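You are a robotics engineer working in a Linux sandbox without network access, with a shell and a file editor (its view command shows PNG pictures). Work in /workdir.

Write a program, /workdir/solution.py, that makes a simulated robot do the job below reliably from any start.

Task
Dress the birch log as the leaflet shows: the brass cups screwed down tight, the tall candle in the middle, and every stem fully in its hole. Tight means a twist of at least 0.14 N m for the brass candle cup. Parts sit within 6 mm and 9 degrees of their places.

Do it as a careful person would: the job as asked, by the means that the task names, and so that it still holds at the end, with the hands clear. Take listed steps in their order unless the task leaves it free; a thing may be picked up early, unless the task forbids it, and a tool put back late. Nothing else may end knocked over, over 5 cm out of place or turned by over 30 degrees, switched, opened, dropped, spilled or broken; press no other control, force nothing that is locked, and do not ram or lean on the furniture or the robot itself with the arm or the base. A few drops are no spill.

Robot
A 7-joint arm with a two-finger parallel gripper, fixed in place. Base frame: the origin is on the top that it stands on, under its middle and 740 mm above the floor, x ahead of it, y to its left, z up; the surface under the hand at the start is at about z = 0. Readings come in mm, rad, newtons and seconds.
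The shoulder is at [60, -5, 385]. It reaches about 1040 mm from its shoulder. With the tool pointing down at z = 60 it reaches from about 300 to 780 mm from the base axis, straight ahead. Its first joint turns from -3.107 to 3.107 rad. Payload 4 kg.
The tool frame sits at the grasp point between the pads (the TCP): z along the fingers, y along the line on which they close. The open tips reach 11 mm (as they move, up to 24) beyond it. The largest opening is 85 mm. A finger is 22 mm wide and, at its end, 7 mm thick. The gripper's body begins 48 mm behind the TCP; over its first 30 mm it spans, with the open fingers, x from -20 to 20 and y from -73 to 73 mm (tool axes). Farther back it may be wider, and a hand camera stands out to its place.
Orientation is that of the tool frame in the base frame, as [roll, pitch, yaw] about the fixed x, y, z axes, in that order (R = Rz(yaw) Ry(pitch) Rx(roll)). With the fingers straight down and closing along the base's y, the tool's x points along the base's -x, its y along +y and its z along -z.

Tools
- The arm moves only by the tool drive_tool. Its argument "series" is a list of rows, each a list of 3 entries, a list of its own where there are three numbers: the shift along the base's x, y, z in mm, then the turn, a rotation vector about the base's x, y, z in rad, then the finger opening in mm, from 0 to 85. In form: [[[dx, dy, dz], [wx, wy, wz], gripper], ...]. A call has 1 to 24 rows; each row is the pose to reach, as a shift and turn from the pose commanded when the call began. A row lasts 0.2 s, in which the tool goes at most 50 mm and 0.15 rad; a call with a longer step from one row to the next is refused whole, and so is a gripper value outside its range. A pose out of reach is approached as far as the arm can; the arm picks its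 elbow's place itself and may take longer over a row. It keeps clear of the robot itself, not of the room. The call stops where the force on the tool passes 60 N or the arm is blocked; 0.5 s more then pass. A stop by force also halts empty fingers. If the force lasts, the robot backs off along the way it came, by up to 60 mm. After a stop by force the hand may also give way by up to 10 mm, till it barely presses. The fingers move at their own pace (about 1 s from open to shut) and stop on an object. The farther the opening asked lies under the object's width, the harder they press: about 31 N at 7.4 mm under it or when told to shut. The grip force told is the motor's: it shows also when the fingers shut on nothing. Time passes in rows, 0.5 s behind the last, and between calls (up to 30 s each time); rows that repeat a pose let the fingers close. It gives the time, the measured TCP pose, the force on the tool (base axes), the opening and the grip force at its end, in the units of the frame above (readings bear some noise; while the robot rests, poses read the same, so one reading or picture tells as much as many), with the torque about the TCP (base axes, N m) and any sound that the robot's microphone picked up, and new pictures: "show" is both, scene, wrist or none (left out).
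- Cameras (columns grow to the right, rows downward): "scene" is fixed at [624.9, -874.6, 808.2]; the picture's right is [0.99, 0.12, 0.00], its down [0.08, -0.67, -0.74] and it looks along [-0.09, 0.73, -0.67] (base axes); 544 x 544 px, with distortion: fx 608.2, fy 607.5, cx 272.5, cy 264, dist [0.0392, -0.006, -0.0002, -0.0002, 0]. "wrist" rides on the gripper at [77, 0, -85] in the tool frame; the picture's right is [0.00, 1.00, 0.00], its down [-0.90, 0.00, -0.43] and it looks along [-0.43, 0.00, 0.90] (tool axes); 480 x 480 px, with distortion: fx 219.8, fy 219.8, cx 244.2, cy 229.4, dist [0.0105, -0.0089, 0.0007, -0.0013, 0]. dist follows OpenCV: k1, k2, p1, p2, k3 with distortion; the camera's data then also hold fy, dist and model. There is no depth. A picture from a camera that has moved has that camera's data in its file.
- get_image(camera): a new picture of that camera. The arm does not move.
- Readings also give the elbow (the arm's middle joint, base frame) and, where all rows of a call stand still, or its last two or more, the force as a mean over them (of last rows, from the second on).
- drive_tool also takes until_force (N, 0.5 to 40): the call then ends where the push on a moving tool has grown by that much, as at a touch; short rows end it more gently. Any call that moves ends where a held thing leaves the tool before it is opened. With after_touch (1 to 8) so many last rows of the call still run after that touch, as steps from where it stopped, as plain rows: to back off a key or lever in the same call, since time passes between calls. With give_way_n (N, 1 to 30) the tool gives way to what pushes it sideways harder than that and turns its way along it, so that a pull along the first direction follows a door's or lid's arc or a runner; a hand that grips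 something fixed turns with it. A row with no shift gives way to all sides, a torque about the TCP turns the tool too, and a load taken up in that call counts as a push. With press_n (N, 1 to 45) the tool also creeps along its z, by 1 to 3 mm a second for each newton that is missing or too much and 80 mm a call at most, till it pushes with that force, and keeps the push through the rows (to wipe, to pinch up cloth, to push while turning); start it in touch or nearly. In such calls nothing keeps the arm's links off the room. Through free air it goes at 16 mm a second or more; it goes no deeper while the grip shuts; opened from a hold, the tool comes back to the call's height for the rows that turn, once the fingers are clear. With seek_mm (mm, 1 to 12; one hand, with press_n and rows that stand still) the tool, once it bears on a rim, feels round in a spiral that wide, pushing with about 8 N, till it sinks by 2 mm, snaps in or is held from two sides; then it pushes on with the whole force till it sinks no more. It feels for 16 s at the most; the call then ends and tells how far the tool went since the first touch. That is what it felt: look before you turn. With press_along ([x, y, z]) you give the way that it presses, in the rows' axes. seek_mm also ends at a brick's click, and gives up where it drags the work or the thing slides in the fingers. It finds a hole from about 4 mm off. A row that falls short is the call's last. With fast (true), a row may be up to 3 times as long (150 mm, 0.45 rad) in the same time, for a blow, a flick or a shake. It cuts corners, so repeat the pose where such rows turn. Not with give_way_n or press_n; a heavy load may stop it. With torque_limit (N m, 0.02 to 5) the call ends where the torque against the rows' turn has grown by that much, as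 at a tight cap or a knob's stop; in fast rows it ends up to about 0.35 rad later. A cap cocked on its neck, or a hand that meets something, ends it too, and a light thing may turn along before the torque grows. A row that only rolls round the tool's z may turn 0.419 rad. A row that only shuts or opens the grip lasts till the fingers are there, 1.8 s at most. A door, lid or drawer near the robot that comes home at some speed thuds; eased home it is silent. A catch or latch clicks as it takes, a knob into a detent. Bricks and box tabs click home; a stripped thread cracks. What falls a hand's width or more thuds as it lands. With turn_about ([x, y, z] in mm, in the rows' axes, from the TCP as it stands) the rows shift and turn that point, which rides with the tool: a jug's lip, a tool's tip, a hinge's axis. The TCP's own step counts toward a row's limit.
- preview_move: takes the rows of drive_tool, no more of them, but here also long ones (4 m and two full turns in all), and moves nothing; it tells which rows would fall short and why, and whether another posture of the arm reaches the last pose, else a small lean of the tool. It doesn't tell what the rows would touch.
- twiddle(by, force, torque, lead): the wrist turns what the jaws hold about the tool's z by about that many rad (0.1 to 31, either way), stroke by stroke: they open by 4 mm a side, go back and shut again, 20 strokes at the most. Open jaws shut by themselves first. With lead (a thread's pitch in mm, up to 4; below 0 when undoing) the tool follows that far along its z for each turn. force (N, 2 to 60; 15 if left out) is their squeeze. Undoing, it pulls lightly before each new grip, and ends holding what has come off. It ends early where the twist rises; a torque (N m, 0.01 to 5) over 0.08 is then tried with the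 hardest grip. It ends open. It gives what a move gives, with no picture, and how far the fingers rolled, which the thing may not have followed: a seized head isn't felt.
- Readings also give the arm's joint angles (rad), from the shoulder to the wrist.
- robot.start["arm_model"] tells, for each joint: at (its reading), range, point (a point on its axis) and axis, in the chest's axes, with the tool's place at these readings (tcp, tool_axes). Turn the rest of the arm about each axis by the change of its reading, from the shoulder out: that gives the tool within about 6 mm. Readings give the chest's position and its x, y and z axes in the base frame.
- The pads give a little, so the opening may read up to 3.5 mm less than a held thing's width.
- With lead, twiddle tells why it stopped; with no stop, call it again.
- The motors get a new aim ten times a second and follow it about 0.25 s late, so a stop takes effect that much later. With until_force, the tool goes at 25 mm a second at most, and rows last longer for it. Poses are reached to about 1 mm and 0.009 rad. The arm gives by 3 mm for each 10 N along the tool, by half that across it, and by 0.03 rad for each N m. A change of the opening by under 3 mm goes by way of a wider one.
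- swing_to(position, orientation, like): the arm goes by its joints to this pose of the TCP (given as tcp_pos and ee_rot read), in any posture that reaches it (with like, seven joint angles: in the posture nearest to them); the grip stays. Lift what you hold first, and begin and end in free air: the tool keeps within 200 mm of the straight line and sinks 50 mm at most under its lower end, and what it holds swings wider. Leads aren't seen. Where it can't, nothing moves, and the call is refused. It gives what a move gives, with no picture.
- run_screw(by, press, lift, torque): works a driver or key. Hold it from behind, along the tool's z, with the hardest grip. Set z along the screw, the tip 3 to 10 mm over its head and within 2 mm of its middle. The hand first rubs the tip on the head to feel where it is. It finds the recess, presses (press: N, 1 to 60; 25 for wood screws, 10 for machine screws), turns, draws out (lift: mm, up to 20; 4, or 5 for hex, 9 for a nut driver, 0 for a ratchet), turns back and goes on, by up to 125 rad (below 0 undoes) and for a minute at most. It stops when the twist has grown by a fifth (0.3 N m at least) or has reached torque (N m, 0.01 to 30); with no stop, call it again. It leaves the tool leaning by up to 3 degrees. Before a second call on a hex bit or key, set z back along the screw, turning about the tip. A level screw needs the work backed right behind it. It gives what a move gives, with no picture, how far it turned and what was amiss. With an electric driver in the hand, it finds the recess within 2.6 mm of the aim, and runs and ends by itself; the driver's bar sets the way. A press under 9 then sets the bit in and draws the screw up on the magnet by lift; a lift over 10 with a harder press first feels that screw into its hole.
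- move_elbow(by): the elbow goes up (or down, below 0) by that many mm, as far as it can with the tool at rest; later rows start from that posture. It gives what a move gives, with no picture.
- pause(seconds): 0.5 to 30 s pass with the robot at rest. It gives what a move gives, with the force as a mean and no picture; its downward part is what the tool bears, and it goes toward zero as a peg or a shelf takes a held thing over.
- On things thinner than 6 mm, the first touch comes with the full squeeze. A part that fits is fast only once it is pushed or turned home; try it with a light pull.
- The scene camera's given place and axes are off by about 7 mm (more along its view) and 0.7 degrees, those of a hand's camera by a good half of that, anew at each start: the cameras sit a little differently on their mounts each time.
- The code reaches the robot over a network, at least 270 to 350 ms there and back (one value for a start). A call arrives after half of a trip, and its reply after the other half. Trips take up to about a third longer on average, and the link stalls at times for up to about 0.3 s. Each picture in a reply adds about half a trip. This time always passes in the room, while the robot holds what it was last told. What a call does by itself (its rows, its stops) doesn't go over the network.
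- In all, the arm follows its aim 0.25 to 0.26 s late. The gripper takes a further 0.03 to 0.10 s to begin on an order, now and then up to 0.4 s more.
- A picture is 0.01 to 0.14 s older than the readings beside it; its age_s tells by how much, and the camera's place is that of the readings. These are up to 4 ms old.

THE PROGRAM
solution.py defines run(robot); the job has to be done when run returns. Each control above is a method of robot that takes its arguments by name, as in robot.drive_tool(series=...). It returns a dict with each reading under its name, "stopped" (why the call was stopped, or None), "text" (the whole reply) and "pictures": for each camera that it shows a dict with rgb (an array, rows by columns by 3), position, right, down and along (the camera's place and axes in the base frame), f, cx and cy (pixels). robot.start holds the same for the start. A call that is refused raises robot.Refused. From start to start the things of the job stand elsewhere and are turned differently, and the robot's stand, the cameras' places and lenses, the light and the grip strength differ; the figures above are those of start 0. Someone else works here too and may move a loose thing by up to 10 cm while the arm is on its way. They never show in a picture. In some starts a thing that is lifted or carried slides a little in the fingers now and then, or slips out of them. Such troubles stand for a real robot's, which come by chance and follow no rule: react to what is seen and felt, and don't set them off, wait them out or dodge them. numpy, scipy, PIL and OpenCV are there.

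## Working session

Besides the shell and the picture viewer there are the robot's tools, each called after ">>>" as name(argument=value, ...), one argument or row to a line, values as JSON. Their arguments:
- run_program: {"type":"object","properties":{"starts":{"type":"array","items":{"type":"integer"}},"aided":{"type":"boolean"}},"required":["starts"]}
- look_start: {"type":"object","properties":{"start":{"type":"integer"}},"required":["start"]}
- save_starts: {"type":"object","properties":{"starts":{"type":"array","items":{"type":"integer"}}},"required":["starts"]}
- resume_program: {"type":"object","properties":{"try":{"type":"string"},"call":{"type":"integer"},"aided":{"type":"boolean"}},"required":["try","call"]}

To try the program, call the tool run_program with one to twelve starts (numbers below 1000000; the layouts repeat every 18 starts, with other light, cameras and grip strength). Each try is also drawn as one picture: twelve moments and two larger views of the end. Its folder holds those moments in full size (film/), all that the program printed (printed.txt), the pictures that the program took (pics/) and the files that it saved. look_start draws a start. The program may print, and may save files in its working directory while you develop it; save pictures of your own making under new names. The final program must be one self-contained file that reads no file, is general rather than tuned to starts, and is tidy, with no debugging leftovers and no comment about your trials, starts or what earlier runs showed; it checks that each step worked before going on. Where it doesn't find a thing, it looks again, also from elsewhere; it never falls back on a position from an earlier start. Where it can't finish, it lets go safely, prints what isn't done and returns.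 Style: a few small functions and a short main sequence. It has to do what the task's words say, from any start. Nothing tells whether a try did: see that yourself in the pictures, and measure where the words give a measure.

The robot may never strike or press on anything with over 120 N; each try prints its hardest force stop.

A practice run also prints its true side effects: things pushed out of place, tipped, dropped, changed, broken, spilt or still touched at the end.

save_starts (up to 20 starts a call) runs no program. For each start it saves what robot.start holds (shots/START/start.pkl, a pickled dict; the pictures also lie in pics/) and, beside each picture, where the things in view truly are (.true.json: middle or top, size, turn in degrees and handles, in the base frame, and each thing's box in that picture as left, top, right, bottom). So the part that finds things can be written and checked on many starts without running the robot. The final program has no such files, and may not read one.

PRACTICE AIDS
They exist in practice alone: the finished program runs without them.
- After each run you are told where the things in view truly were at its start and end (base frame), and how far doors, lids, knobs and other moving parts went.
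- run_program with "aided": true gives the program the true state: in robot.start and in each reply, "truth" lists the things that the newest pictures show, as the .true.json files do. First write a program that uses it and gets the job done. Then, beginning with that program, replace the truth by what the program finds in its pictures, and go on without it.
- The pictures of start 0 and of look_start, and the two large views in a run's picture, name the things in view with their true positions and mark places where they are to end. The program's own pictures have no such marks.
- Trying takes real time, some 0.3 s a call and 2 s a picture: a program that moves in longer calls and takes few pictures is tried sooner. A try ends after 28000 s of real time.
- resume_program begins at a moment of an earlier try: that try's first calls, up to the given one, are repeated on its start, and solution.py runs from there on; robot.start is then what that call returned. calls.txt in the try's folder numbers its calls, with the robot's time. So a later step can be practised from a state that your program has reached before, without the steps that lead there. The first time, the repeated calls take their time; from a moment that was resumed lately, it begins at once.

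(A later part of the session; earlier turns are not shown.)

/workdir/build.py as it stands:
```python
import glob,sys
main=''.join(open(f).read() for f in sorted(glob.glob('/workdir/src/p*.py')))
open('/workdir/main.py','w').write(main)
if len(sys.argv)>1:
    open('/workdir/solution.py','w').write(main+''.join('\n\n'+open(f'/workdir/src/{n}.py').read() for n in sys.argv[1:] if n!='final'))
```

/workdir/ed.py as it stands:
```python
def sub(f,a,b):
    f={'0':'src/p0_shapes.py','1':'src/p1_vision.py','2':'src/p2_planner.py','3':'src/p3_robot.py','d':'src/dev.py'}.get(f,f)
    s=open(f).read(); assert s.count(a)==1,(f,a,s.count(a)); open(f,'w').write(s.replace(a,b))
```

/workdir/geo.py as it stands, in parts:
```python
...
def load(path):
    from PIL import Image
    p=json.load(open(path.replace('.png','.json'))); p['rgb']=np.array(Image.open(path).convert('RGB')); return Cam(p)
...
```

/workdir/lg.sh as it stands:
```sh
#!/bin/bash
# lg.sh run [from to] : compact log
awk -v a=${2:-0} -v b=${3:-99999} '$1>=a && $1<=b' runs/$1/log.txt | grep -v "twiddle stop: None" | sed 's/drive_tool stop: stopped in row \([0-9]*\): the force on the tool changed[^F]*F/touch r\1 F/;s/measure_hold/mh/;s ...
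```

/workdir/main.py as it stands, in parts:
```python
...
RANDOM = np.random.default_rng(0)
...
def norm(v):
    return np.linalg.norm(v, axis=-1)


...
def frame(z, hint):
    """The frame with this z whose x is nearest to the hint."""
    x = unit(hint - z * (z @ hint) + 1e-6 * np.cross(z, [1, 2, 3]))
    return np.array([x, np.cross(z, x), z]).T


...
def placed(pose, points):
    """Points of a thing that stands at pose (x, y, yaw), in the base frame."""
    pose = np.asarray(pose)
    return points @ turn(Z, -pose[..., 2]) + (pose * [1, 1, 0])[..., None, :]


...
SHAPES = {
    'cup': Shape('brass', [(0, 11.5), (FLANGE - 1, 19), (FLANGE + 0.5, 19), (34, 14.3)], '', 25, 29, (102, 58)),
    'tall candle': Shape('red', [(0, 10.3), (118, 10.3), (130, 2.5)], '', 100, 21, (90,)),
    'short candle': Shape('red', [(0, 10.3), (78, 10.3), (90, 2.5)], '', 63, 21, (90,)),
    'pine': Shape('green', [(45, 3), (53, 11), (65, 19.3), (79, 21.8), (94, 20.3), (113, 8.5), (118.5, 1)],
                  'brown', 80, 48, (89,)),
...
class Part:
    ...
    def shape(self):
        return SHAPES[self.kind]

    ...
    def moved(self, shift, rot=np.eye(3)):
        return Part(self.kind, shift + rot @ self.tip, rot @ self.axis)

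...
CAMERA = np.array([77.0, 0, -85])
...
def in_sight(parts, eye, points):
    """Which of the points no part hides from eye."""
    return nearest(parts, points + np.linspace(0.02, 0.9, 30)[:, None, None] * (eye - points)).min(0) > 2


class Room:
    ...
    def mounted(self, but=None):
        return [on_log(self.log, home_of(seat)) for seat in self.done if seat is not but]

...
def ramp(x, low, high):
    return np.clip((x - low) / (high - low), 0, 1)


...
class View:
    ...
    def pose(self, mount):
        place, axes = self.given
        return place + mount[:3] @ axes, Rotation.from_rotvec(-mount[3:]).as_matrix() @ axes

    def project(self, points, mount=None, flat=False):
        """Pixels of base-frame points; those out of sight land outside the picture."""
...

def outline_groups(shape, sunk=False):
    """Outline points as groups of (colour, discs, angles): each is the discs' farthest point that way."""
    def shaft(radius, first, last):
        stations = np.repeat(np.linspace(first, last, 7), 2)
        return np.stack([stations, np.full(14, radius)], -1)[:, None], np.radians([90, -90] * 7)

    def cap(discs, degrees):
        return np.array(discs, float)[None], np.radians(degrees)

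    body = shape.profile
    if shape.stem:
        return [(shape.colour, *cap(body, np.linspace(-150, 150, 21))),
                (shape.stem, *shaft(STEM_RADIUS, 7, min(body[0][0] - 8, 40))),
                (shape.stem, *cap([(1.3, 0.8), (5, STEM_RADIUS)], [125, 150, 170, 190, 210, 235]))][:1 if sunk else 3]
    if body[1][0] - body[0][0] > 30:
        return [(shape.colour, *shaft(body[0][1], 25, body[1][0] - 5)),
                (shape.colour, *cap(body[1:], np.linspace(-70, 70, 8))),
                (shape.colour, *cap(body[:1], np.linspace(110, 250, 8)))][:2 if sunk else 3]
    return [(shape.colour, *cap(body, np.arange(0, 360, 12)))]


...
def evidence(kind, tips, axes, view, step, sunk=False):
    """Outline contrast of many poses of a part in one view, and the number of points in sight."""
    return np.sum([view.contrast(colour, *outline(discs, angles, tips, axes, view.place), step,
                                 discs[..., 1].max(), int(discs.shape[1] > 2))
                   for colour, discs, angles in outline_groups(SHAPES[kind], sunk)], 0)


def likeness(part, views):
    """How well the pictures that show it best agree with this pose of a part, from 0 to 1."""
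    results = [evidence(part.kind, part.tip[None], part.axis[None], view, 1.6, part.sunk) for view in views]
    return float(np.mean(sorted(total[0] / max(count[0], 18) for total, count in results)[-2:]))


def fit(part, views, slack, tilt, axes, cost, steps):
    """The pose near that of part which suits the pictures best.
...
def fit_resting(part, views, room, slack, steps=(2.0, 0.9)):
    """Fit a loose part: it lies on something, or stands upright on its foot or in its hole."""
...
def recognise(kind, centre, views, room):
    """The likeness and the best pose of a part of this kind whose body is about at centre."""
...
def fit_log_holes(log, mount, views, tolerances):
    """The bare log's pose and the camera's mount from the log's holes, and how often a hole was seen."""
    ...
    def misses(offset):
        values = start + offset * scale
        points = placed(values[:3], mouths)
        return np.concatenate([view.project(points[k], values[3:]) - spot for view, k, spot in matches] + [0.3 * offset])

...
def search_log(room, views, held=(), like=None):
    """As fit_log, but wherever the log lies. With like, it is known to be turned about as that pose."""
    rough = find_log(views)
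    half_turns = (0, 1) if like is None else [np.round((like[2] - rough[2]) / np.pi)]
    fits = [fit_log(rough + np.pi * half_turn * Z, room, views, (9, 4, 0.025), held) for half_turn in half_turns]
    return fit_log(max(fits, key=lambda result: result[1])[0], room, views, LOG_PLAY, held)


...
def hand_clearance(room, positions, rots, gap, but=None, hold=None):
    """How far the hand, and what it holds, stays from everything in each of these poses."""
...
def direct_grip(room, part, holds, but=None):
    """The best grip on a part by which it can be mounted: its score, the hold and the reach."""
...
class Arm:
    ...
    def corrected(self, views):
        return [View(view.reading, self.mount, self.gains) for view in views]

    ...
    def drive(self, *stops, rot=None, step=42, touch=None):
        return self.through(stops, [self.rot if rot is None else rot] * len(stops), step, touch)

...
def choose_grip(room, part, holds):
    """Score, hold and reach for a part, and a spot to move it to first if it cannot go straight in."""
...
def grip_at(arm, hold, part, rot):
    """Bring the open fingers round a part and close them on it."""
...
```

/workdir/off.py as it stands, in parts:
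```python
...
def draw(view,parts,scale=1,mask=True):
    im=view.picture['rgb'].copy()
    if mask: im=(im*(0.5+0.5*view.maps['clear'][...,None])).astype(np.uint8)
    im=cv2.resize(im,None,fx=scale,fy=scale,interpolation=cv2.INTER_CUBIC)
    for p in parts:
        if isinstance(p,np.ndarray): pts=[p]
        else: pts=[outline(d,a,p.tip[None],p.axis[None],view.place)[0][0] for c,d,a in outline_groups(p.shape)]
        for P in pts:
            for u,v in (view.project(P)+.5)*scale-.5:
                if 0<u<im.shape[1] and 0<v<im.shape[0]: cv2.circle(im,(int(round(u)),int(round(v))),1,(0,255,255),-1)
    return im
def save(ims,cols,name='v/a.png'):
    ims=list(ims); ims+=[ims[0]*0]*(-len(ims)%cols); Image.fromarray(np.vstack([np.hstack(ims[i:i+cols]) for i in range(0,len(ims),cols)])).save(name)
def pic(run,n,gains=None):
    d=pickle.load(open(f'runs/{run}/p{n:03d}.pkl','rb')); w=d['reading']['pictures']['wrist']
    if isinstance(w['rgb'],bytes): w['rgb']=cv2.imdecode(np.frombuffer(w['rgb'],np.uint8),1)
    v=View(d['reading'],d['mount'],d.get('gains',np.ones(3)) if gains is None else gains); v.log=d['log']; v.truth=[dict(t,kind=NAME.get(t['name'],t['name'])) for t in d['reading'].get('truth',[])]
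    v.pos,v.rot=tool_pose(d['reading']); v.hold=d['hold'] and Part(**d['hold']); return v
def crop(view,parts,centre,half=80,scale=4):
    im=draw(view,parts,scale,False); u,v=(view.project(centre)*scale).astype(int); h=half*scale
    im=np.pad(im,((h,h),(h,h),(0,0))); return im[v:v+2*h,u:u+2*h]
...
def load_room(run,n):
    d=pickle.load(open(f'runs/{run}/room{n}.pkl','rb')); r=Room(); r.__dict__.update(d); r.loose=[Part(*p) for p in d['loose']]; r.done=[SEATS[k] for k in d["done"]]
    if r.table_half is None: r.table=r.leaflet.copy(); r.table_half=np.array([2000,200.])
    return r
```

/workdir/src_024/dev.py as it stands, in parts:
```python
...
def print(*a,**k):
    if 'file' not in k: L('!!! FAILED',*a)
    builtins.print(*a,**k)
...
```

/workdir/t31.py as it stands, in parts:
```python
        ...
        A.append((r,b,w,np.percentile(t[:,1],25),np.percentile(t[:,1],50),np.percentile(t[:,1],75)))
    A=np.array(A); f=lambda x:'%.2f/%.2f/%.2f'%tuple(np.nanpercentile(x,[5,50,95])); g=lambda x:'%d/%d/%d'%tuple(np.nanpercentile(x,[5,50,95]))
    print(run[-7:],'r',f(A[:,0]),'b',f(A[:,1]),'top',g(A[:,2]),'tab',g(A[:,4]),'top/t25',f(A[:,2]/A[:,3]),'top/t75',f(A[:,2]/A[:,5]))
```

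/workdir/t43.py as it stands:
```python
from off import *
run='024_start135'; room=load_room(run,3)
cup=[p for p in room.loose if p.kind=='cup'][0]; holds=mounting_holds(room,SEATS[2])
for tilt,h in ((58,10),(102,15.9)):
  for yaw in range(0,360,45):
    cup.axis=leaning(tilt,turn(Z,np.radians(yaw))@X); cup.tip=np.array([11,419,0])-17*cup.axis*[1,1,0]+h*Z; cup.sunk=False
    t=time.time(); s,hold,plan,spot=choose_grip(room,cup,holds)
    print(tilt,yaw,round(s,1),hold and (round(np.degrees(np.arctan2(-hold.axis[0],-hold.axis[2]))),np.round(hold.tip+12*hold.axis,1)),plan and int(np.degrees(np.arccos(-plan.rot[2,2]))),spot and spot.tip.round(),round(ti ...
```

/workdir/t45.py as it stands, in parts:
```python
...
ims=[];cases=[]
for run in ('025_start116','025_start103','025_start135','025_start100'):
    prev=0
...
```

View /workdir/v/a.png

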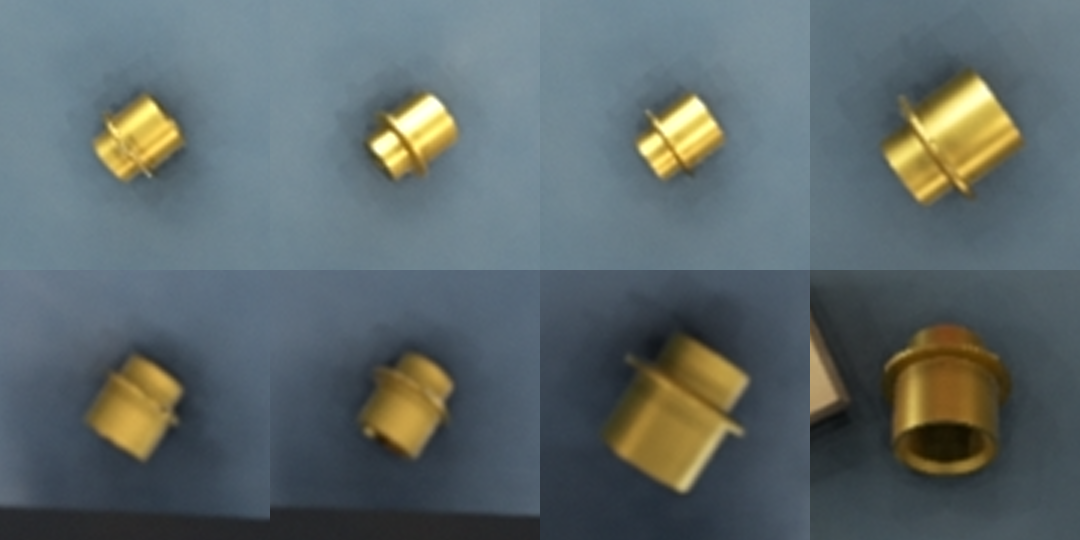

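```bash
cd /workdir && export OMP_NUM_THREADS=1 && cat > t46.py <<'E'
from off import *
cases=pickle.load(open('v/cupcases.pkl','rb'))+[('024_start135',2,[80,81,82],''),('024_start135',2,[148,149,150],''),('024_start135',2,[17,18,19],''),('024_start135',2,[174,175,176],''),('025_start103',2,[89,90,91],'')]
where={('116',73):(330,-16),('116',0):(-110,424),('103',132):(5,236),('103',136):(-50,493),('103',89):(185,72),('135',93):(34,495),('135',117):(72,624),('135',80):(11,419),('135',148):(11,419),('135',17):(32,433),('135',174):(1,501)}
for run,nr,ns,l in cases:
    room=load_room(run,nr); vs=[pic(run,n) for n in ns]
    w=where.get((run[-3:],ns[0])) or where.get((run[-3:],0)) or vs[-1].pos[:2]
    t=min([t for t in vs[-1].truth if t['kind']=='cup'],key=lambda t:norm(np.array(t['centre'][:2])-w)); c=np.array(t['centre'],float)
    out=[]
    for k in range(3):
        s,p=recognise('cup',c+RANDOM.normal(0,2,3),vs,room)
        out.append('%.2f t%.0f y%.0f'%(s,np.degrees(np.arccos(p.axis[2])),np.degrees(np.arctan2(p.axis[1],p.axis[0]))))
    up=fit_resting(Part('cup',c-17*Z,Z),vs,room,4)
    print(run[-3:],ns[0],'true',t['tilt'],'upright %.2f |'%likeness(up,vs),' | '.join(out))
E
python3 t46.py; cat > e53.py <<'E'
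from ed import sub
sub('1',"def outline_groups(shape, sunk=False):","def outline_groups(shape, sunk, lying):")
sub('1',"""    return [(shape.colour, *cap(body, np.arange(0, 360, 12)))]
""","""    return [(shape.colour, *cap(body, np.arange(0, 360, 18 if lying else 12))),
            (shape.colour, *shaft(body[-1][1], 20, 31)), (shape.colour, *shaft(body[0][1], 2, 6))][:3 if lying else 1]
""")
sub('1',"outline_groups(SHAPES[kind], sunk)]","outline_groups(SHAPES[kind], sunk, axes[:, 2].mean() < 0.8)]")
sub('off.py',"outline_groups(p.shape)","outline_groups(p.shape,p.sunk,p.axis[2]<.8)")
E
python3 e53.py; python3 build.py; echo; python3 t46.py
```

```text
116 73 true 102 upright 0.47 | 0.58 t0 y57 | 0.58 t0 y45 | 0.58 t0 y-159
116 111 true 58 upright 0.66 | 0.97 t58 y71 | 0.97 t58 y71 | 0.97 t58 y71
116 129 true 58 upright 0.61 | 0.93 t58 y69 | 0.93 t58 y70 | 0.93 t58 y70
116 148 true 58 upright 0.61 | 0.92 t58 y69 | 0.92 t58 y69 | 0.92 t58 y69
116 167 true 58 upright 0.63 | 0.92 t58 y70 | 0.92 t58 y70 | 0.92 t58 y70
116 186 true 58 upright 0.62 | 0.94 t58 y70 | 0.94 t58 y70 | 0.94 t58 y70
103 132 true 58 upright 0.66 | 0.71 t102 y-118 | 0.71 t102 y-118 | 0.71 t102 y-118
103 136 true 58 upright 0.67 | 0.92 t58 y-151 | 0.92 t58 y-151 | 0.92 t58 y-151
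135 93 true 102 upright 0.69 | 0.89 t102 y120 | 0.89 t102 y121 | 0.89 t102 y120
135 117 true 58 upright 0.64 | 0.74 t102 y77 | 0.74 t102 y76 | 0.74 t102 y77
100 55 true 58 upright 0.64 | 0.96 t58 y68 | 0.96 t58 y68 | 0.96 t58 y68
100 98 true 102 upright 0.49 | 0.60 t102 y-133 | 0.60 t102 y-132 | 0.60 t102 y-133
100 144 true 102 upright 0.67 | 0.84 t102 y117 | 0.84 t102 y117 | 0.84 t102 y117
135 80 true 58 upright 0.72 | 0.96 t58 y-156 | 0.97 t58 y-156 | 0.97 t58 y-155
135 148 true 58 upright 0.65 | 0.74 t58 y-154 | 0.74 t58 y-154 | 0.74 t58 y-154
135 17 true 0 upright 0.98 | 1.02 t0 y179 | 1.02 t0 y175 | 1.02 t0 y70
135 174 true 180 upright 0.94 | 0.98 t0 y-177 | 0.98 t0 y-118 | 0.98 t0 y-148
103 89 true 0 upright 0.89 | 0.95 t0 y-133 | 0.95 t0 y156 | 0.95 t0 y118

116 73 true 102 upright 0.47 | 0.65 t102 y-76 | 0.65 t102 y-76 | 0.65 t102 y-76
116 111 true 58 upright 0.66 | 0.86 t58 y69 | 0.86 t58 y69 | 0.86 t58 y69
116 129 true 58 upright 0.61 | 0.87 t58 y68 | 0.87 t58 y68 | 0.87 t58 y68
116 148 true 58 upright 0.61 | 0.85 t58 y68 | 0.85 t58 y68 | 0.85 t58 y68
116 167 true 58 upright 0.63 | 0.87 t58 y70 | 0.87 t58 y70 | 0.87 t58 y69
116 186 true 58 upright 0.62 | 0.87 t58 y68 | 0.87 t58 y68 | 0.87 t58 y68
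103 132 true 58 upright 0.66 | 0.77 t102 y-118 | 0.77 t102 y-118 | 0.77 t102 y-118
103 136 true 58 upright 0.67 | 0.82 t102 y-136 | 0.82 t102 y-136 | 0.82 t102 y-136
135 93 true 102 upright 0.69 | 0.87 t102 y120 | 0.87 t102 y120 | 0.87 t102 y120
135 117 true 58 upright 0.64 | 0.80 t58 y64 | 0.80 t58 y64 | 0.80 t58 y64
100 55 true 58 upright 0.64 | 0.72 t102 y56 | 0.72 t102 y56 | 0.72 t102 y56
100 98 true 102 upright 0.49 | 0.65 t58 y37 | 0.65 t58 y37 | 0.65 t58 y37
100 144 true 102 upright 0.67 | 0.84 t102 y117 | 0.84 t102 y117 | 0.84 t102 y117
135 80 true 58 upright 0.72 | 0.79 t102 y-143 | 0.79 t102 y-144 | 0.79 t102 y-143
135 148 true 58 upright 0.65 | 0.84 t58 y-155 | 0.84 t58 y-156 | 0.84 t58 y-156
135 17 true 0 upright 0.98 | 1.02 t0 y179 | 1.02 t0 y175 | 1.02 t0 y70
135 174 true 180 upright 0.94 | 0.98 t0 y-177 | 0.98 t0 y-118 | 0.98 t0 y-148
103 89 true 0 upright 0.89 | 0.95 t0 y-133 | 0.95 t0 y156 | 0.95 t0 y118
```

```bash
cd /workdir && export OMP_NUM_THREADS=1 && cat > t47.py <<'E'
import sys,main
from off import *
src=open('t46.py').read()
exec(src[:src.index('for run,nr,ns,l in cases')])
good={73:104,111:70,129:70,148:70,167:70,186:70,132:-118,136:-151,93:120,117:64,55:68,98:-133,144:117,80:-156}
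def variant(step,b,f):
    def og(shape,sunk,lying):
        g=[('brass',np.array(shape.profile,float)[None],np.radians(np.arange(0,360,step if lying else 12)))]
        def shaft(r,a,b,n): return ('brass',np.stack([np.repeat(np.linspace(a,b,n),2),np.full(2*n,r)],-1)[:,None],np.radians([90,-90]*n))
        if lying and b: g.append(shaft(14.3,*b))
        if lying and f: g.append(shaft(11.5,*f))
        return g
    return og
data=[]
for run,nr,ns,l in cases[:-3]:
    if ns[0] in (129,167,186): continue
    room=load_room(run,nr); vs=[pic(run,n) for n in ns]
    w=where.get((run[-3:],ns[0])) or where.get((run[-3:],0)) or vs[-1].pos[:2]
    t=min([t for t in vs[-1].truth if t['kind']=='cup'],key=lambda t:norm(np.array(t['centre'][:2])-w)); data.append((room,vs,t,ns[0]))
print('true ',' '.join('%11s'%('%d:%d'%(n,t['tilt'])) for _,_,t,n in data))
for v in ((12,None,None),(12,(26,32,7),None),(12,(22,32,7),None),(12,(24,32,4),(1,4,2)),(12,(20,32,5),(1,6,3))):
    main.outline_groups=variant(*v); out=[]
    for room,vs,t,n in data:
        s,p=recognise('cup',np.array(t['centre'],float)+RANDOM.normal(0,2,3),vs,room)
        out.append('%11s'%('%d/%d/%d'%(100*s,round(np.degrees(np.arccos(p.axis[2]))),np.degrees(np.arctan2(p.axis[1],p.axis[0])))))
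    print('     ',' '.join(out),v)
E
python3 t47.py
```

```text
true       73:102      111:58      148:58      132:58      136:58      93:102      117:58       55:58      98:102     144:102       80:58      148:58
          58/0/56    96/58/70    91/58/69 71/102/-117  91/58/-151  89/102/120   74/102/76    95/58/68 60/102/-132  84/102/117  96/58/-155  73/58/-154 (12, None, None)
         58/0/127    88/58/73    84/58/70 75/102/-118  82/58/-151  85/102/120    74/58/63    87/58/68    60/102/5  81/102/117  89/58/-155  76/58/-154 (12, (26, 32, 7), None)
          58/0/91    89/58/68    85/58/70 75/102/-118  83/58/-151  85/102/120    75/58/63    84/58/68  59/58/-173  82/102/117  87/58/-155  76/58/-154 (12, (22, 32, 7), None)
         57/0/-27    90/58/70    87/58/69 73/102/-118  84/58/-149  86/102/120    75/58/64    82/58/68 58/102/-130  82/102/117  85/58/-155  76/58/-154 (12, (24, 32, 4), (1, 4, 2))
          58/0/14    88/58/68    87/58/68 74/102/-118  82/58/-150  86/102/120    76/58/64    77/58/65 59/102/-130  82/102/117 81/102/-143  77/58/-155 (12, (20, 32, 5), (1, 6, 3))
```

```bash
cd /workdir && export OMP_NUM_THREADS=1 && cat > e54.py <<'E'
from ed import sub
sub('1',"""    return [(shape.colour, *cap(body, np.arange(0, 360, 18 if lying else 12))),
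            (shape.colour, *shaft(body[-1][1], 20, 31)), (shape.colour, *shaft(body[0][1], 2, 6))][:3 if lying else 1]
""","""    return [(shape.colour, *cap(body, np.arange(0, 360, 12))), (shape.colour, *shaft(body[-1][1], 26, 32))][:1 + lying]
""")
sub('1',"ramp(-b, 0.35, 0.55) * ramp(r, 0.0, 0.1)","ramp(-b, 0.35, 0.55) * ramp(r + 0.1 * ramp(light, 170, 210), 0.0, 0.1)")
E
python3 e54.py; python3 build.py; python3 t46.py | cut -c1-70; cat > t48.py <<'E'
from off import *
ims=[]
for run,n,c in (('025_start116',73,(330,-16,17)),('025_start116',75,(330,-16,17)),('025_start100',99,None),('025_start100',100,None)):
    v=pic(run,n)
    if c is None: c=min([t for t in v.truth if t['kind']=='cup'],key=lambda t:norm(np.array(t['centre'][:2])-v.pos[:2]))['centre']
    ims.append(crop(v,[],np.array(c,float),35,3)); v.picture['rgb']=np.repeat((v.maps['brass']*255).astype(np.uint8)[...,None],3,2); ims.append(crop(v,[],np.array(c,float),35,3))
save(ims,4)
E
python3 t48.py
```

```text
116 73 true 102 upright 0.50 | 0.63 t0 y84 | 0.62 t0 y-33 | 0.62 t0 y-
116 111 true 58 upright 0.66 | 0.88 t58 y73 | 0.88 t58 y73 | 0.88 t58 
116 129 true 58 upright 0.61 | 0.84 t58 y71 | 0.84 t58 y71 | 0.84 t58 
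116 148 true 58 upright 0.61 | 0.85 t58 y70 | 0.85 t58 y70 | 0.84 t58 
116 167 true 58 upright 0.63 | 0.86 t58 y70 | 0.86 t58 y70 | 0.86 t58 
116 186 true 58 upright 0.62 | 0.87 t58 y69 | 0.87 t58 y69 | 0.87 t58 
103 132 true 58 upright 0.66 | 0.75 t102 y-118 | 0.75 t102 y-118 | 0.7
103 136 true 58 upright 0.67 | 0.83 t58 y-151 | 0.83 t58 y-151 | 0.83 
135 93 true 102 upright 0.69 | 0.85 t102 y121 | 0.85 t102 y121 | 0.85 
135 117 true 58 upright 0.65 | 0.76 t58 y63 | 0.76 t58 y62 | 0.76 t58 
100 55 true 58 upright 0.64 | 0.87 t58 y68 | 0.87 t58 y68 | 0.87 t58 y
100 98 true 102 upright 0.51 | 0.63 t58 y-175 | 0.62 t58 y-174 | 0.63 
100 144 true 102 upright 0.67 | 0.82 t102 y117 | 0.82 t102 y117 | 0.82
135 80 true 58 upright 0.72 | 0.90 t58 y-156 | 0.90 t58 y-156 | 0.90 t
135 148 true 58 upright 0.66 | 0.77 t58 y-155 | 0.77 t58 y-155 | 0.77 
135 17 true 0 upright 0.98 | 1.02 t0 y50 | 1.02 t0 y51 | 1.02 t0 y-75
135 174 true 180 upright 0.94 | 0.98 t0 y173 | 0.98 t0 y82 | 0.98 t0 y
103 89 true 0 upright 0.89 | 0.95 t0 y167 | 0.95 t0 y-56 | 0.95 t0 y16
```

View /workdir/v/a.png

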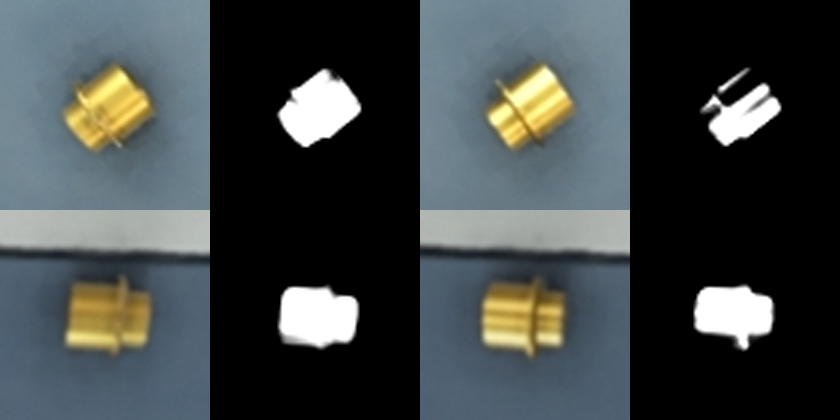

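```bash
cd /workdir && export OMP_NUM_THREADS=1 && cat > t49.py <<'E'
from off import *
v=pic('025_start116',75); u,w=v.project(np.array([330,-16,17.])).astype(int)
g=pickle.load(open('runs/025_start116/p075.pkl','rb'))['gains']; print(g)
for k in range(-9,10,2): print(v.picture['rgb'][w+k,u+k],round(float(v.maps['brass'][w+k,u+k]),2),round(float(v.maps['red'][w+k,u+k]),2))
E
python3 t49.py
```

```text
[0.82758621 0.84647303 0.89655172]
[ 95 105 107] 0.0 0.0
[105 103  83] 0.0 0.0
[157 139  71] 0.59 0.0
[255 255 184] 0.0 0.0
[255 254 172] 0.0 0.0
[210 181  71] 1.0 0.0
[255 246 136] 0.92 0.0
[234 195  82] 1.0 0.0
[157 126  49] 1.0 0.0
[101 100  88] 0.0 0.0
```

```bash
cd /workdir && export OMP_NUM_THREADS=1 && cat > e55.py <<'E'
from ed import sub
sub('1',"""        row = np.array([part.tip[:2] for part in room.loose if 'candle' in part.kind and part.axis[2] > 0.9])
        if len(row) == 3:
            along = np.linalg.svd(row - row.mean(0))[2][0]
            room.rack = np.r_[row.mean(0), np.arctan2(along[1], along[0])]
""","""        locate_rack(room)
""")
sub('1','''def read_table(''','''def locate_rack(room):
    """The rack is where all three candles stand in a short row."""
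    row = np.array([part.tip[:2] for part in room.loose if 'candle' in part.kind and part.axis[2] > 0.9])
    if len(row) == 3:
        _, spread, (along, _) = np.linalg.svd(row - row.mean(0))
        if (spread < (90, 8)).all():
            room.rack = np.r_[row.mean(0), np.arctan2(along[1], along[0])]


def read_table(''')
sub('0',"        self.done = []      # seats that have their part\n","        self.done = []      # seats that have their part\n        self.misses = []    # reaches by which the fingers did not get a part\n")
sub('2',"""    shut = hand_clearance(""","""    for miss in room.misses:
        alike = (abs((rots * miss.rot).sum(1)) > 0.95).all(1) & (norm(positions - miss.position) < 15)
        comfort -= 5 * alike
    shut = hand_clearance(""")
sub('3',"""    grip_at(arm, hold, found, plan.rot)
    room.loose.remove(part)
""","""    room.misses.append(plan)
    grip_at(arm, hold, found, plan.rot)
    room.misses.pop()
    room.loose.remove(part)
""")
sub('3',"""    part = max(parts, key=lambda part: direct_grip(room, part, holds)[0])
""","""    score, part = max(((direct_grip(room, part, holds)[0], part) for part in parts), key=lambda option: option[0])
    if score < -5:
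        part = max(parts, key=lambda part: choose_grip(room, part, holds)[0])
""")
sub('3',"""        arm.drive(lookouts[-1], rot=plan.rot, step=30)
""","""        arm.drive(lookouts[-1] if lookouts else plan.top, rot=plan.rot, step=30)
""")
E
python3 e55.py; python3 build.py final; cat t7.py; awk 'length>120' main.py | wc -l; python3 -m pyflakes main.py 2>&1 | head
```

```text
from off import *
import sys
D=pickle.load(open('v/t1.pkl','rb'))
RUN={0:'019_start18',1:'013_start1',2:'019_start20',3:'013_start3',5:'018_start5',7:'018_start7',9:'013_start9',10:'018_start10',11:'020_start29',12:'019_start30',13:'020_start31',14:'019_start32',15:'020_start33',16:'013_start16',17:'020_start35'}
def room_of(s):
    if s in RUN: room=load_room(RUN[s],1)
    else:
        room=Room(); room.__dict__.update({k:v for k,v in D[s].items() if k!='mount'}); room.loose=pickle.load(open(f'v/parts{s}.pkl','rb')); room.done=[]
        if room.table_half is None: room.table=room.leaflet.copy(); room.table_half=np.array([2000,200.])
        row=np.array([p.tip[:2] for p in room.loose if 'candle' in p.kind]); a=np.linalg.svd(row-row.mean(0))[2][0]; room.rack=np.r_[row.mean(0),np.arctan2(a[1],a[0])]
    room.loose=[Part(p.kind,p.tip,p.axis,p.axis[2]>.93) for p in room.loose]
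    return room
def ang(h): return int(round(np.degrees(np.arctan2(-h.axis[0],-h.axis[2]))))
if __name__=='__main__':
  for s in map(int,sys.argv[1:]):
    room=room_of(s); out=[]; T0=time.time(); T=truth(s)
    for p in room.loose:
        t=min((t for t in T if t['kind']==p.kind),key=lambda t:norm(t['centre']-p.middle)); e=norm(p.tip+p.axis*t['size'][2]/2-t['centre'])
        if e>8: out.append('SURVEY %s e%.0f'%(p.kind,e))
    for k,st in enumerate(SEATS):
        holds=mounting_holds(room,st); opts=[(direct_grip(room,p,holds),p) for p in room.loose if p.kind==st.kind]
        if not opts: out.append('MISSING '+st.kind); room.done.append(st); continue
        (sc,h,take),p=max(opts,key=lambda o:o[0][0]); m=max(m for _,m in holds); txt='%d%s[%.0f] %.0f'%(k,st.kind[:4],m,sc)
        if sc<=0:
            r=choose_grip(room,p,holds); txt+=' r%d ->%.0f'%(norm(p.middle),r[0])+(' MOVE a%d sk%d'%(ang(r[1]),np.degrees(np.arcsin(r[1].axis[1]))) if r[3] else ''); sc=r[0]+2*bool(r[3])
        if sc<-2 or m<-3: out.append(txt)
        room.loose.remove(p); room.done.append(st)
    print(s,'; '.join(out),flush=True)
8
python3.13: No module named pyflakes
```

```bash
cd /workdir && export OMP_NUM_THREADS=1 && (timeout 400 python3 t7.py 5 7 3 > v/o1.txt 2>&1 & timeout 400 python3 t7.py 17 8 0 > v/o2.txt 2>&1; wait); cat v/o1.txt v/o2.txt; python3 - <<'E'
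import ast,re,collections
s=open('main.py').read(); t=ast.parse(s)
names=[n.name for n in ast.walk(t) if isinstance(n,(ast.FunctionDef,ast.ClassDef))]+[x.id for n in t.body if isinstance(n,ast.Assign) for tg in n.targets for x in ast.walk(tg) if isinstance(x,ast.Name)]
print('unused',[n for n in names if len(re.findall(r'\b'+n+r'\b',s))<2])
print([(i+1,len(l)) for i,l in enumerate(s.split('\n')) if len(l)>120], len(s.split('\n')))
E
awk 'length>120' main.py
```

```text
5 
7 9cone[3] -99 r945 ->-5 MOVE a150 sk-50
3 9cone[1] -99 r248 ->-5 MOVE a120 sk-25; 11berr[2] -14 r241 ->-10 MOVE a105 sk25
17 8cone[3] -3 r441 ->-3
8 
0 8cone[3] -3 r591 ->-3
unused ['run']
[(279, 121), (528, 123), (564, 121), (800, 126), (1112, 123), (1150, 122), (1334, 124), (1412, 122)] 1490
    patches = np.array([cv2.resize(view.picture['rgb'][:360], (60, 45), interpolation=cv2.INTER_AREA) for view in views])
        return sum([weight * np.array(view.contrast(colour, placed(poses, points), placed(poses * Z, outward), step, half))
        return np.concatenate([view.project(points[k], values[3:]) - spot for view, k, spot in matches] + [0.3 * offset])
        path = line + bow * (pull * ([0, 420, 0, 0, 0, 0, 0] - line) * [0, 1, 0, 0.5, 0.5, 0.5, 0] + [0, 0, rise, 0, 0, 0, 0])
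    fits = [fit_log_holes(log + Z * half_turn, arm.mount, arm.corrected(views), (12, 6, 3, 2)) for half_turn in (0, np.pi)]
        log, contrast, most = max((log, contrast, most), search_log(room, views, held, log), key=lambda result: result[1])
                    if in_sight(room.mounted(), stop + plan.rot @ CAMERA, planned.moved(stop, plan.rot).tip[None] - 10 * Z)]
    part = fit(home, views, (1, 1, 5), 0.02, frame(home.axis, X), lambda *pose: np.square(pose[2]).sum(1) / 3, (2.0, 0.9))
```

```bash
cd /workdir && export OMP_NUM_THREADS=1 && cat > e56.py <<'E'
from ed import sub
sub('1',"""    patches = np.array([cv2.resize(view.picture['rgb'][:360], (60, 45), interpolation=cv2.INTER_AREA) for view in views])
""","""    pictures = [view.picture['rgb'][:360] for view in views]
    patches = np.array([cv2.resize(rgb, (60, 45), interpolation=cv2.INTER_AREA) for rgb in pictures])
""")
sub('1',"""        return sum([weight * np.array(view.contrast(colour, placed(poses, points), placed(poses * Z, outward), step, half))
                    for view, colour, weight, points, outward, half in marks]
""","""        return sum([weight * np.array(view.contrast(colour, placed(poses, points), placed(poses * Z, out), step, half))
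                    for view, colour, weight, points, out, half in marks]
""")
sub('1',"""        return np.concatenate([view.project(points[k], values[3:]) - spot for view, k, spot in matches] + [0.3 * offset])
""","""        errors = [view.project(points[k], values[3:]) - spot for view, k, spot in matches]
        return np.concatenate(errors + [0.3 * offset])
""")
sub('2',"""        path = line + bow * (pull * ([0, 420, 0, 0, 0, 0, 0] - line) * [0, 1, 0, 0.5, 0.5, 0.5, 0] + [0, 0, rise, 0, 0, 0, 0])
""","""        path = line + bow * (pull * inward + [0, 0, rise, 0, 0, 0, 0])
""")
sub('2',"""    for rise, pull in (""","""    inward = ([0, 420, 0, 0, 0, 0, 0] - line) * [0, 1, 0, 0.5, 0.5, 0.5, 0]
    for rise, pull in (""")
sub('3',"""    fits = [fit_log_holes(log + Z * half_turn, arm.mount, arm.corrected(views), (12, 6, 3, 2)) for half_turn in (0, np.pi)]
""","""    fits = [fit_log_holes(log + Z * half_turn, arm.mount, arm.corrected(views), (12, 6, 3, 2))
            for half_turn in (0, np.pi)]
""")
sub('3',"""        log, contrast, most = max((log, contrast, most), search_log(room, views, held, log), key=lambda result: result[1])
""","""        results = (log, contrast, most), search_log(room, views, held, log)
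        log, contrast, most = max(results, key=lambda result: result[1])
""")
sub('3',"""        lookouts = [stop for stop in np.linspace(plan.top, plan.hover, 9)
                    if in_sight(room.mounted(), stop + plan.rot @ CAMERA, planned.moved(stop, plan.rot).tip[None] - 10 * Z)]
""","""        eye, below_tip = plan.rot @ CAMERA, plan.rot @ planned.tip - 10 * Z
        lookouts = [stop for stop in np.linspace(plan.top, plan.hover, 9)
                    if in_sight(room.mounted(), stop + eye, stop + below_tip[None])]
""")
sub('3',"""    part = fit(home, views, (1, 1, 5), 0.02, frame(home.axis, X), lambda *pose: np.square(pose[2]).sum(1) / 3, (2.0, 0.9))
""","""    part = fit(home, views, (1, 1, 5), 0.02, frame(home.axis, X),
               lambda *pose: np.square(pose[2]).sum(1) / 3, (2.0, 0.9))
""")
E
python3 e56.py; python3 build.py dev; awk 'length>120' main.py | wc -l; python3 t43.py | head -2; rm -rf src_026; cp -r src src_026
```

```text
0
58 0 -2 (30, array([ 0. ,  0. , 17.8])) 28 [  0. 500.   0.] 0.8
58 45 -2 (30, array([ 0. ,  0. , 17.8])) 28 [  0. 500.   0.] 0.8
```

>>> run_program(
  starts=[115,113,125,116],
  aided=true,
)

```text
start 115: the program ran to its end; ended at 2515 s after 1304 calls; force stops 0; side effects: none; picture: runs/026_start115/film.png
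truly, at the start (base frame, mm): birch log middle [320.0, 224.0, 43.0], turned -6.0 degrees; short candle middle [-5.0, 297.0, 53.0], turned 28.0 degrees; tall candle middle [-54.0, 272.0, 73.0], turned 28.0 degrees; short candle middle [43.0, 323.0, 53.0], turned 28.0 degrees; pine cone middle [841.0, 428.0, 22.0], turned 60.0 degrees; berry sprig middle [836.0, 81.0, 14.0], turned -113.0 degrees; pine cone middle [662.0, 89.0, 22.0], turned 8.0 degrees; white rose middle [744.0, -43.0, 15.0], turned -6.0 degrees; pine sprig middle [527.0, 392.0, 23.0], turned -85.0 degrees; berry sprig middle [683.0, 442.0, 13.0], turned 56.0 degrees; pine sprig middle [500.0, -36.0, 24.0], turned 142.0 degrees; pine sprig middle [577.0, 171.0, 70.0], turned 146.0 degrees; pine sprig middle [449.0, 329.0, 24.0], turned 71.0 degrees; brass candle cup middle [391.0, 96.0, 17.0], turned 9.0 degrees; brass candle cup middle [8.0, 491.0, 17.0], turned 0.0 degrees; brass candle cup middle [316.0, 373.0, 17.0], turned 160.0 degrees
truly, at the end (base frame, mm): birch log middle [319.0, 223.0, 43.0], turned -7.0 degrees; short candle middle [407.0, 213.0, 135.0], turned -3.0 degrees; tall candle middle [319.0, 223.0, 155.0], turned -11.0 degrees; short candle middle [232.0, 234.0, 135.0], turned 47.0 degrees; pine cone middle [370.0, 170.0, 81.0], turned -104.0 degrees; berry sprig middle [205.0, 191.0, 80.0], turned 29.0 degrees; pine cone middle [258.0, 183.0, 81.0], turned -120.0 degrees; white rose middle [314.0, 178.0, 79.0], turned -91.0 degrees; pine sprig middle [276.0, 283.0, 97.0], turned -71.0 degrees; berry sprig middle [423.0, 165.0, 80.0], turned -60.0 degrees; pine sprig middle [483.0, 204.0, 101.0], turned 80.0 degrees; pine sprig middle [156.0, 242.0, 101.0], turned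 -128.0 degrees; pine sprig middle [375.0, 271.0, 97.0], turned -63.0 degrees; brass candle cup middle [407.0, 213.0, 93.0], turned 99.0 degrees; brass candle cup middle [232.0, 233.0, 93.0], turned -11.0 degrees; brass candle cup middle [319.0, 223.0, 93.0], turned -76.0 degrees
1869 s: the berry does not go into its place.
The log is dressed.

start 113: the program ran to its end; ended at 2589 s after 1235 calls; force stops 0; side effects: none; picture: runs/026_start113/film.png
truly, at the start (base frame, mm): birch log middle [371.0, 58.0, 43.0], turned -48.0 degrees; short candle middle [219.0, 295.0, 53.0], turned -34.0 degrees; tall candle middle [173.0, 326.0, 73.0], turned -34.0 degrees; short candle middle [265.0, 265.0, 53.0], turned -34.0 degrees; pine cone middle [698.0, -352.0, 22.0], turned -145.0 degrees; berry sprig middle [227.0, -102.0, 14.0], turned -148.0 degrees; pine cone middle [621.0, -10.0, 22.0], turned 116.0 degrees; white rose middle [551.0, -127.0, 51.0], turned -45.0 degrees; pine sprig middle [604.0, -181.0, 70.0], turned -45.0 degrees; berry sprig middle [856.0, -93.0, 13.0], turned -152.0 degrees; pine sprig middle [515.0, 80.0, 24.0], turned -140.0 degrees; pine sprig middle [673.0, -61.0, 30.0], turned 166.0 degrees; pine sprig middle [400.0, -300.0, 24.0], turned -169.0 degrees; brass candle cup middle [359.0, 411.0, 17.0], turned -94.0 degrees; brass candle cup middle [126.0, 378.0, 17.0], turned 80.0 degrees; brass candle cup middle [227.0, 434.0, 17.0], turned 63.0 degrees
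truly, at the end (base frame, mm): birch log middle [371.0, 58.0, 43.0], turned -48.0 degrees; short candle middle [312.0, 124.0, 135.0], turned -109.0 degrees; tall candle middle [371.0, 59.0, 155.0], turned -84.0 degrees; short candle middle [427.0, -19.0, 144.0], turned -54.0 degrees; pine cone middle [299.0, 69.0, 81.0], turned -4.0 degrees; berry sprig middle [411.0, -54.0, 80.0], turned -76.0 degrees; pine cone middle [373.0, -15.0, 81.0], turned -165.0 degrees; white rose middle [337.0, 28.0, 79.0], turned -12.0 degrees; pine sprig middle [262.0, 181.0, 101.0], turned 28.0 degrees; berry sprig middle [264.0, 110.0, 80.0], turned -8.0 degrees; pine sprig middle [481.0, -64.0, 101.0], turned 36.0 degrees; pine sprig middle [445.0, 57.0, 97.0], turned 134.0 degrees; pine sprig middle [378.0, 132.0, 97.0], turned 165.0 degrees; brass candle cup middle [430.0, -7.0, 93.0], turned -84.0 degrees; brass candle cup middle [313.0, 124.0, 93.0], turned 104.0 degrees; brass candle cup middle [371.0, 58.0, 93.0], turned 122.0 degrees
137 s: the fingers did not get the cup.
1928 s: the berry slipped out of the fingers.
The log is dressed.

start 125: the program ran to its end; ended at 2502 s after 1282 calls; force stops 0; side effects: none; picture: runs/026_start125/film.png
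truly, at the start (base frame, mm): birch log middle [449.0, -11.0, 43.0], turned -45.0 degrees; short candle middle [283.0, 210.0, 53.0], turned -49.0 degrees; tall candle middle [247.0, 251.0, 73.0], turned -49.0 degrees; short candle middle [319.0, 168.0, 53.0], turned -49.0 degrees; pine cone middle [422.0, -149.0, 22.0], turned -62.0 degrees; berry sprig middle [644.0, -33.0, 13.0], turned -92.0 degrees; pine cone middle [517.0, -400.0, 22.0], turned 104.0 degrees; white rose middle [788.0, -366.0, 39.0], turned 40.0 degrees; pine sprig middle [611.0, -304.0, 69.0], turned 148.0 degrees; berry sprig middle [751.0, -87.0, 14.0], turned 114.0 degrees; pine sprig middle [471.0, -230.0, 24.0], turned -47.0 degrees; pine sprig middle [853.0, -344.0, 24.0], turned 41.0 degrees; pine sprig middle [911.0, -148.0, 24.0], turned -64.0 degrees; brass candle cup middle [364.0, -115.0, 17.0], turned 65.0 degrees; brass candle cup middle [346.0, 305.0, 17.0], turned 30.0 degrees; brass candle cup middle [144.0, 338.0, 17.0], turned -119.0 degrees
truly, at the end (base frame, mm): birch log middle [449.0, -11.0, 43.0], turned -45.0 degrees; short candle middle [387.0, 52.0, 135.0], turned -70.0 degrees; tall candle middle [449.0, -10.0, 155.0], turned -109.0 degrees; short candle middle [512.0, -72.0, 135.0], turned -98.0 degrees; pine cone middle [376.0, -5.0, 81.0], turned -111.0 degrees; berry sprig middle [339.0, 35.0, 80.0], turned -20.0 degrees; pine cone middle [455.0, -83.0, 81.0], turned -99.0 degrees; white rose middle [417.0, -43.0, 79.0], turned 96.0 degrees; pine sprig middle [333.0, 105.0, 101.0], turned 86.0 degrees; berry sprig middle [495.0, -120.0, 80.0], turned -75.0 degrees; pine sprig middle [566.0, -127.0, 101.0], turned 43.0 degrees; pine sprig middle [523.0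, -8.0, 97.0], turned 102.0 degrees; pine sprig middle [452.0, 63.0, 97.0], turned 138.0 degrees; brass candle cup middle [511.0, -73.0, 93.0], turned 149.0 degrees; brass candle cup middle [449.0, -11.0, 93.0], turned -17.0 degrees; brass candle cup middle [387.0, 51.0, 93.0], turned 107.0 degrees
799 s: the pine does not go into its place.
The log is dressed.

start 116: the program ran to its end; ended at 2756 s after 1412 calls; force stops 0; side effects: none; picture: runs/026_start116/film.png
truly, at the start (base frame, mm): birch log middle [275.0, 310.0, 43.0], turned 0.0 degrees; short candle middle [-5.0, 397.0, 53.0], turned 5.0 degrees; tall candle middle [-60.0, 393.0, 73.0], turned 5.0 degrees; short candle middle [50.0, 402.0, 53.0], turned 5.0 degrees; pine cone middle [576.0, 52.0, 22.0], turned -81.0 degrees; berry sprig middle [810.0, 245.0, 13.0], turned 100.0 degrees; pine cone middle [491.0, 431.0, 16.0], turned 89.0 degrees; white rose middle [727.0, 517.0, 15.0], turned -60.0 degrees; pine sprig middle [414.0, 137.0, 24.0], turned 152.0 degrees; berry sprig middle [593.0, 459.0, 14.0], turned 120.0 degrees; pine sprig middle [426.0, 421.0, 23.0], turned -66.0 degrees; pine sprig middle [351.0, 425.0, 23.0], turned 157.0 degrees; pine sprig middle [548.0, 178.0, 31.0], turned 26.0 degrees; brass candle cup middle [-132.0, 395.0, 17.0], turned -53.0 degrees; brass candle cup middle [-21.0, 503.0, 17.0], turned -11.0 degrees; brass candle cup middle [289.0, 145.0, 17.0], turned -90.0 degrees
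truly, at the end (base frame, mm): birch log middle [275.0, 310.0, 43.0], turned 0.0 degrees; short candle middle [363.0, 310.0, 135.0], turned -83.0 degrees; tall candle middle [275.0, 310.0, 155.0], turned -88.0 degrees; short candle middle [187.0, 310.0, 135.0], turned -52.0 degrees; pine cone middle [219.0, 263.0, 81.0], turned 17.0 degrees; berry sprig middle [385.0, 264.0, 80.0], turned -33.0 degrees; pine cone middle [331.0, 262.0, 81.0], turned -54.0 degrees; white rose middle [275.0, 264.0, 79.0], turned 154.0 degrees; pine sprig middle [110.0, 310.0, 101.0], turned -87.0 degrees; berry sprig middle [165.0, 264.0, 80.0], turned 13.0 degrees; pine sprig middle [225.0, 364.0, 97.0], turned -178.0 degrees; pine sprig middle [325.0, 364.0, 97.0], turned -166.0 degrees; pine sprig middle [439.0, 309.0, 101.0], turned 102.0 degrees; brass candle cup middle [187.0, 310.0, 93.0], turned 23.0 degrees; brass candle cup middle [275.0, 310.0, 93.0], turned -85.0 degrees; brass candle cup middle [363.0, 309.0, 93.0], turned -11.0 degrees
762 s: something is in the way.
The log is dressed.
```

```bash
cd /workdir; ./lg.sh 026_start113 2150 2600 | grep -v "elbow" | awk '/seated/ && !/candle/ {next} {print}' | grep -v "fit_log" | cut -c1-130 | tail -48
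```

```text
2156 p212 press_home 23.9 of 29.6
2170 p215 cg tall candle [174.2,325.1,108.0] 7.7 [0.0,0.0,13.3] ang0 sk-0 gap44.6 lean0 
2188 p218 lc 0.96 e[1.0,-0.6,0.0] tilt0+0 yaw+0
2188 p218 cg tall candle [174.0,325.4,108.0] 7.7 [0.0,0.0,13.3] ang0 sk-0 gap44.6 lean0 
2200 p221 at e[1.1,-0.3,-0.0] tilt0+0 yaw+0
2212 p221 clasp True asked 15.5 gap 20.2 F 18.7
2216 p221 take [-0.9,0.0,13.5] ang0 sk-0
2220 p222 mh 0.88 [-0.5,-1.1,13.9] ang-1 sk-0 e[-0.5,0.4,1.1] tilt1-1 yaw+0
2224 p223 mh 0.85 [-0.5,0.1,13.9] ang-0 sk-0 e[-0.8,1.1,1.1] tilt1-1 yaw+0
2226 p223 bring_to score 7.4 gap 33 lean 1 yz -0.00
2230 p223 touch r13 F [-0.1, 0.4, -0.8] z 218.9 gap 20.2
2234 p223 advance depth 5.0
2234 p223 touch r19 F [-1.4, 0.7, -0.1] z 203.1 gap 20.2
2239 p223 touch r4 F [0.1, 0.1, 0.6] z 203.1 gap 20.2
2240 p223 press_home 15.8 of 21.0
2252 p226 seated tall candle seat12 fit out -2.9 like 0.97 T [-0.9,0.7,0.0] tilt 0
2252 p226 cg short candle [219.4,294.8,71.0] 6.7 [0.0,0.0,13.3] ang0 sk-0 gap44.6 lean0 
2270 p229 lc 0.95 e[0.8,0.0,-0.0] tilt0+0 yaw+0
2270 p229 cg short candle [219.8,295.0,71.0] 6.7 [0.0,0.0,13.3] ang0 sk-0 gap44.6 lean0 
2282 p232 at e[1.1,0.1,-0.0] tilt0+0 yaw+0
2291 p232 clasp True asked 15.5 gap 20.9 F 18.9
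2296 p232 take [0.5,-0.0,13.8] ang-0 sk-0
2298 p233 mh 0.72 [-0.2,0.2,13.9] ang-1 sk-0 e[0.7,-0.4,0.3] tilt1+0 yaw+0
2305 p234 mh 0.74 [0.4,-0.8,14.0] ang-1 sk-0 e[0.5,-0.5,0.5] tilt2-1 yaw+0
2307 p234 bring_to score 5.6 gap 33 lean 1 yz -0.01
2314 p234 advance depth 9.1
2314 p234 touch r15 F [0.7, 0.3, 0.6] z 166.5 gap 20.9
2318 p234 touch r2 F [0.2, 0.0, 0.5] z 166.4 gap 20.9
2319 p234 press_home 11.5 of 16.9
2332 p237 seated short candle seat13 fit out -3.2 like 0.97 T [-1.2,0.2,0.0] tilt 0
2332 p237 cg short candle [265.2,264.1,71.0] 6.7 [0.0,0.0,13.3] ang0 sk-0 gap44.6 lean0 
2355 p240 lc 0.95 e[0.8,0.3,-0.0] tilt0+0 yaw+0
2355 p240 cg short candle [264.8,264.3,71.0] 6.7 [0.0,0.0,13.3] ang0 sk-0 gap44.6 lean0 
2367 p243 at e[0.8,0.4,-0.0] tilt0+0 yaw+0
2377 p243 clasp True asked 15.5 gap 20.8 F 18.5
2382 p243 take [-0.7,-0.0,13.4] ang-0 sk-0
2388 p244 mh 0.84 [9.3,0.6,36.1] ang-18 sk-1 e[4.7,0.6,21.1] tilt1+17 yaw+0
2394 p245 mh 0.74 [8.3,0.4,36.0] ang-18 sk-1 e[4.1,0.2,20.7] tilt17-16 yaw-107
2396 p245 bring_to score 7.1 gap 33 lean 18 yz -0.01
2404 p245 advance depth 8.2
2404 p245 touch r16 F [-0.2, -1.0, 1.3] z 181.4 gap 20.8
2410 p245 press_home 15.2 of 17.8
2422 p248 seated short candle seat14 fit out -10.7 like 0.60 T [-3.7,-11.6,9.0] tilt 17
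2565 p287 seated tall candle seat12 fit out -2.7 like 0.97 T [-1.0,0.8,0.0] tilt 0
2576 p290 seated short candle seat13 fit out -2.9 like 0.97 T [-0.9,0.3,0.0] tilt 0
2588 p293 seated short candle seat14 fit out -12.3 like 0.60 T [-3.8,-11.7,9.0] tilt 17
2588 p293 !!! FAILED The log is dressed.
2588 p293 end
```

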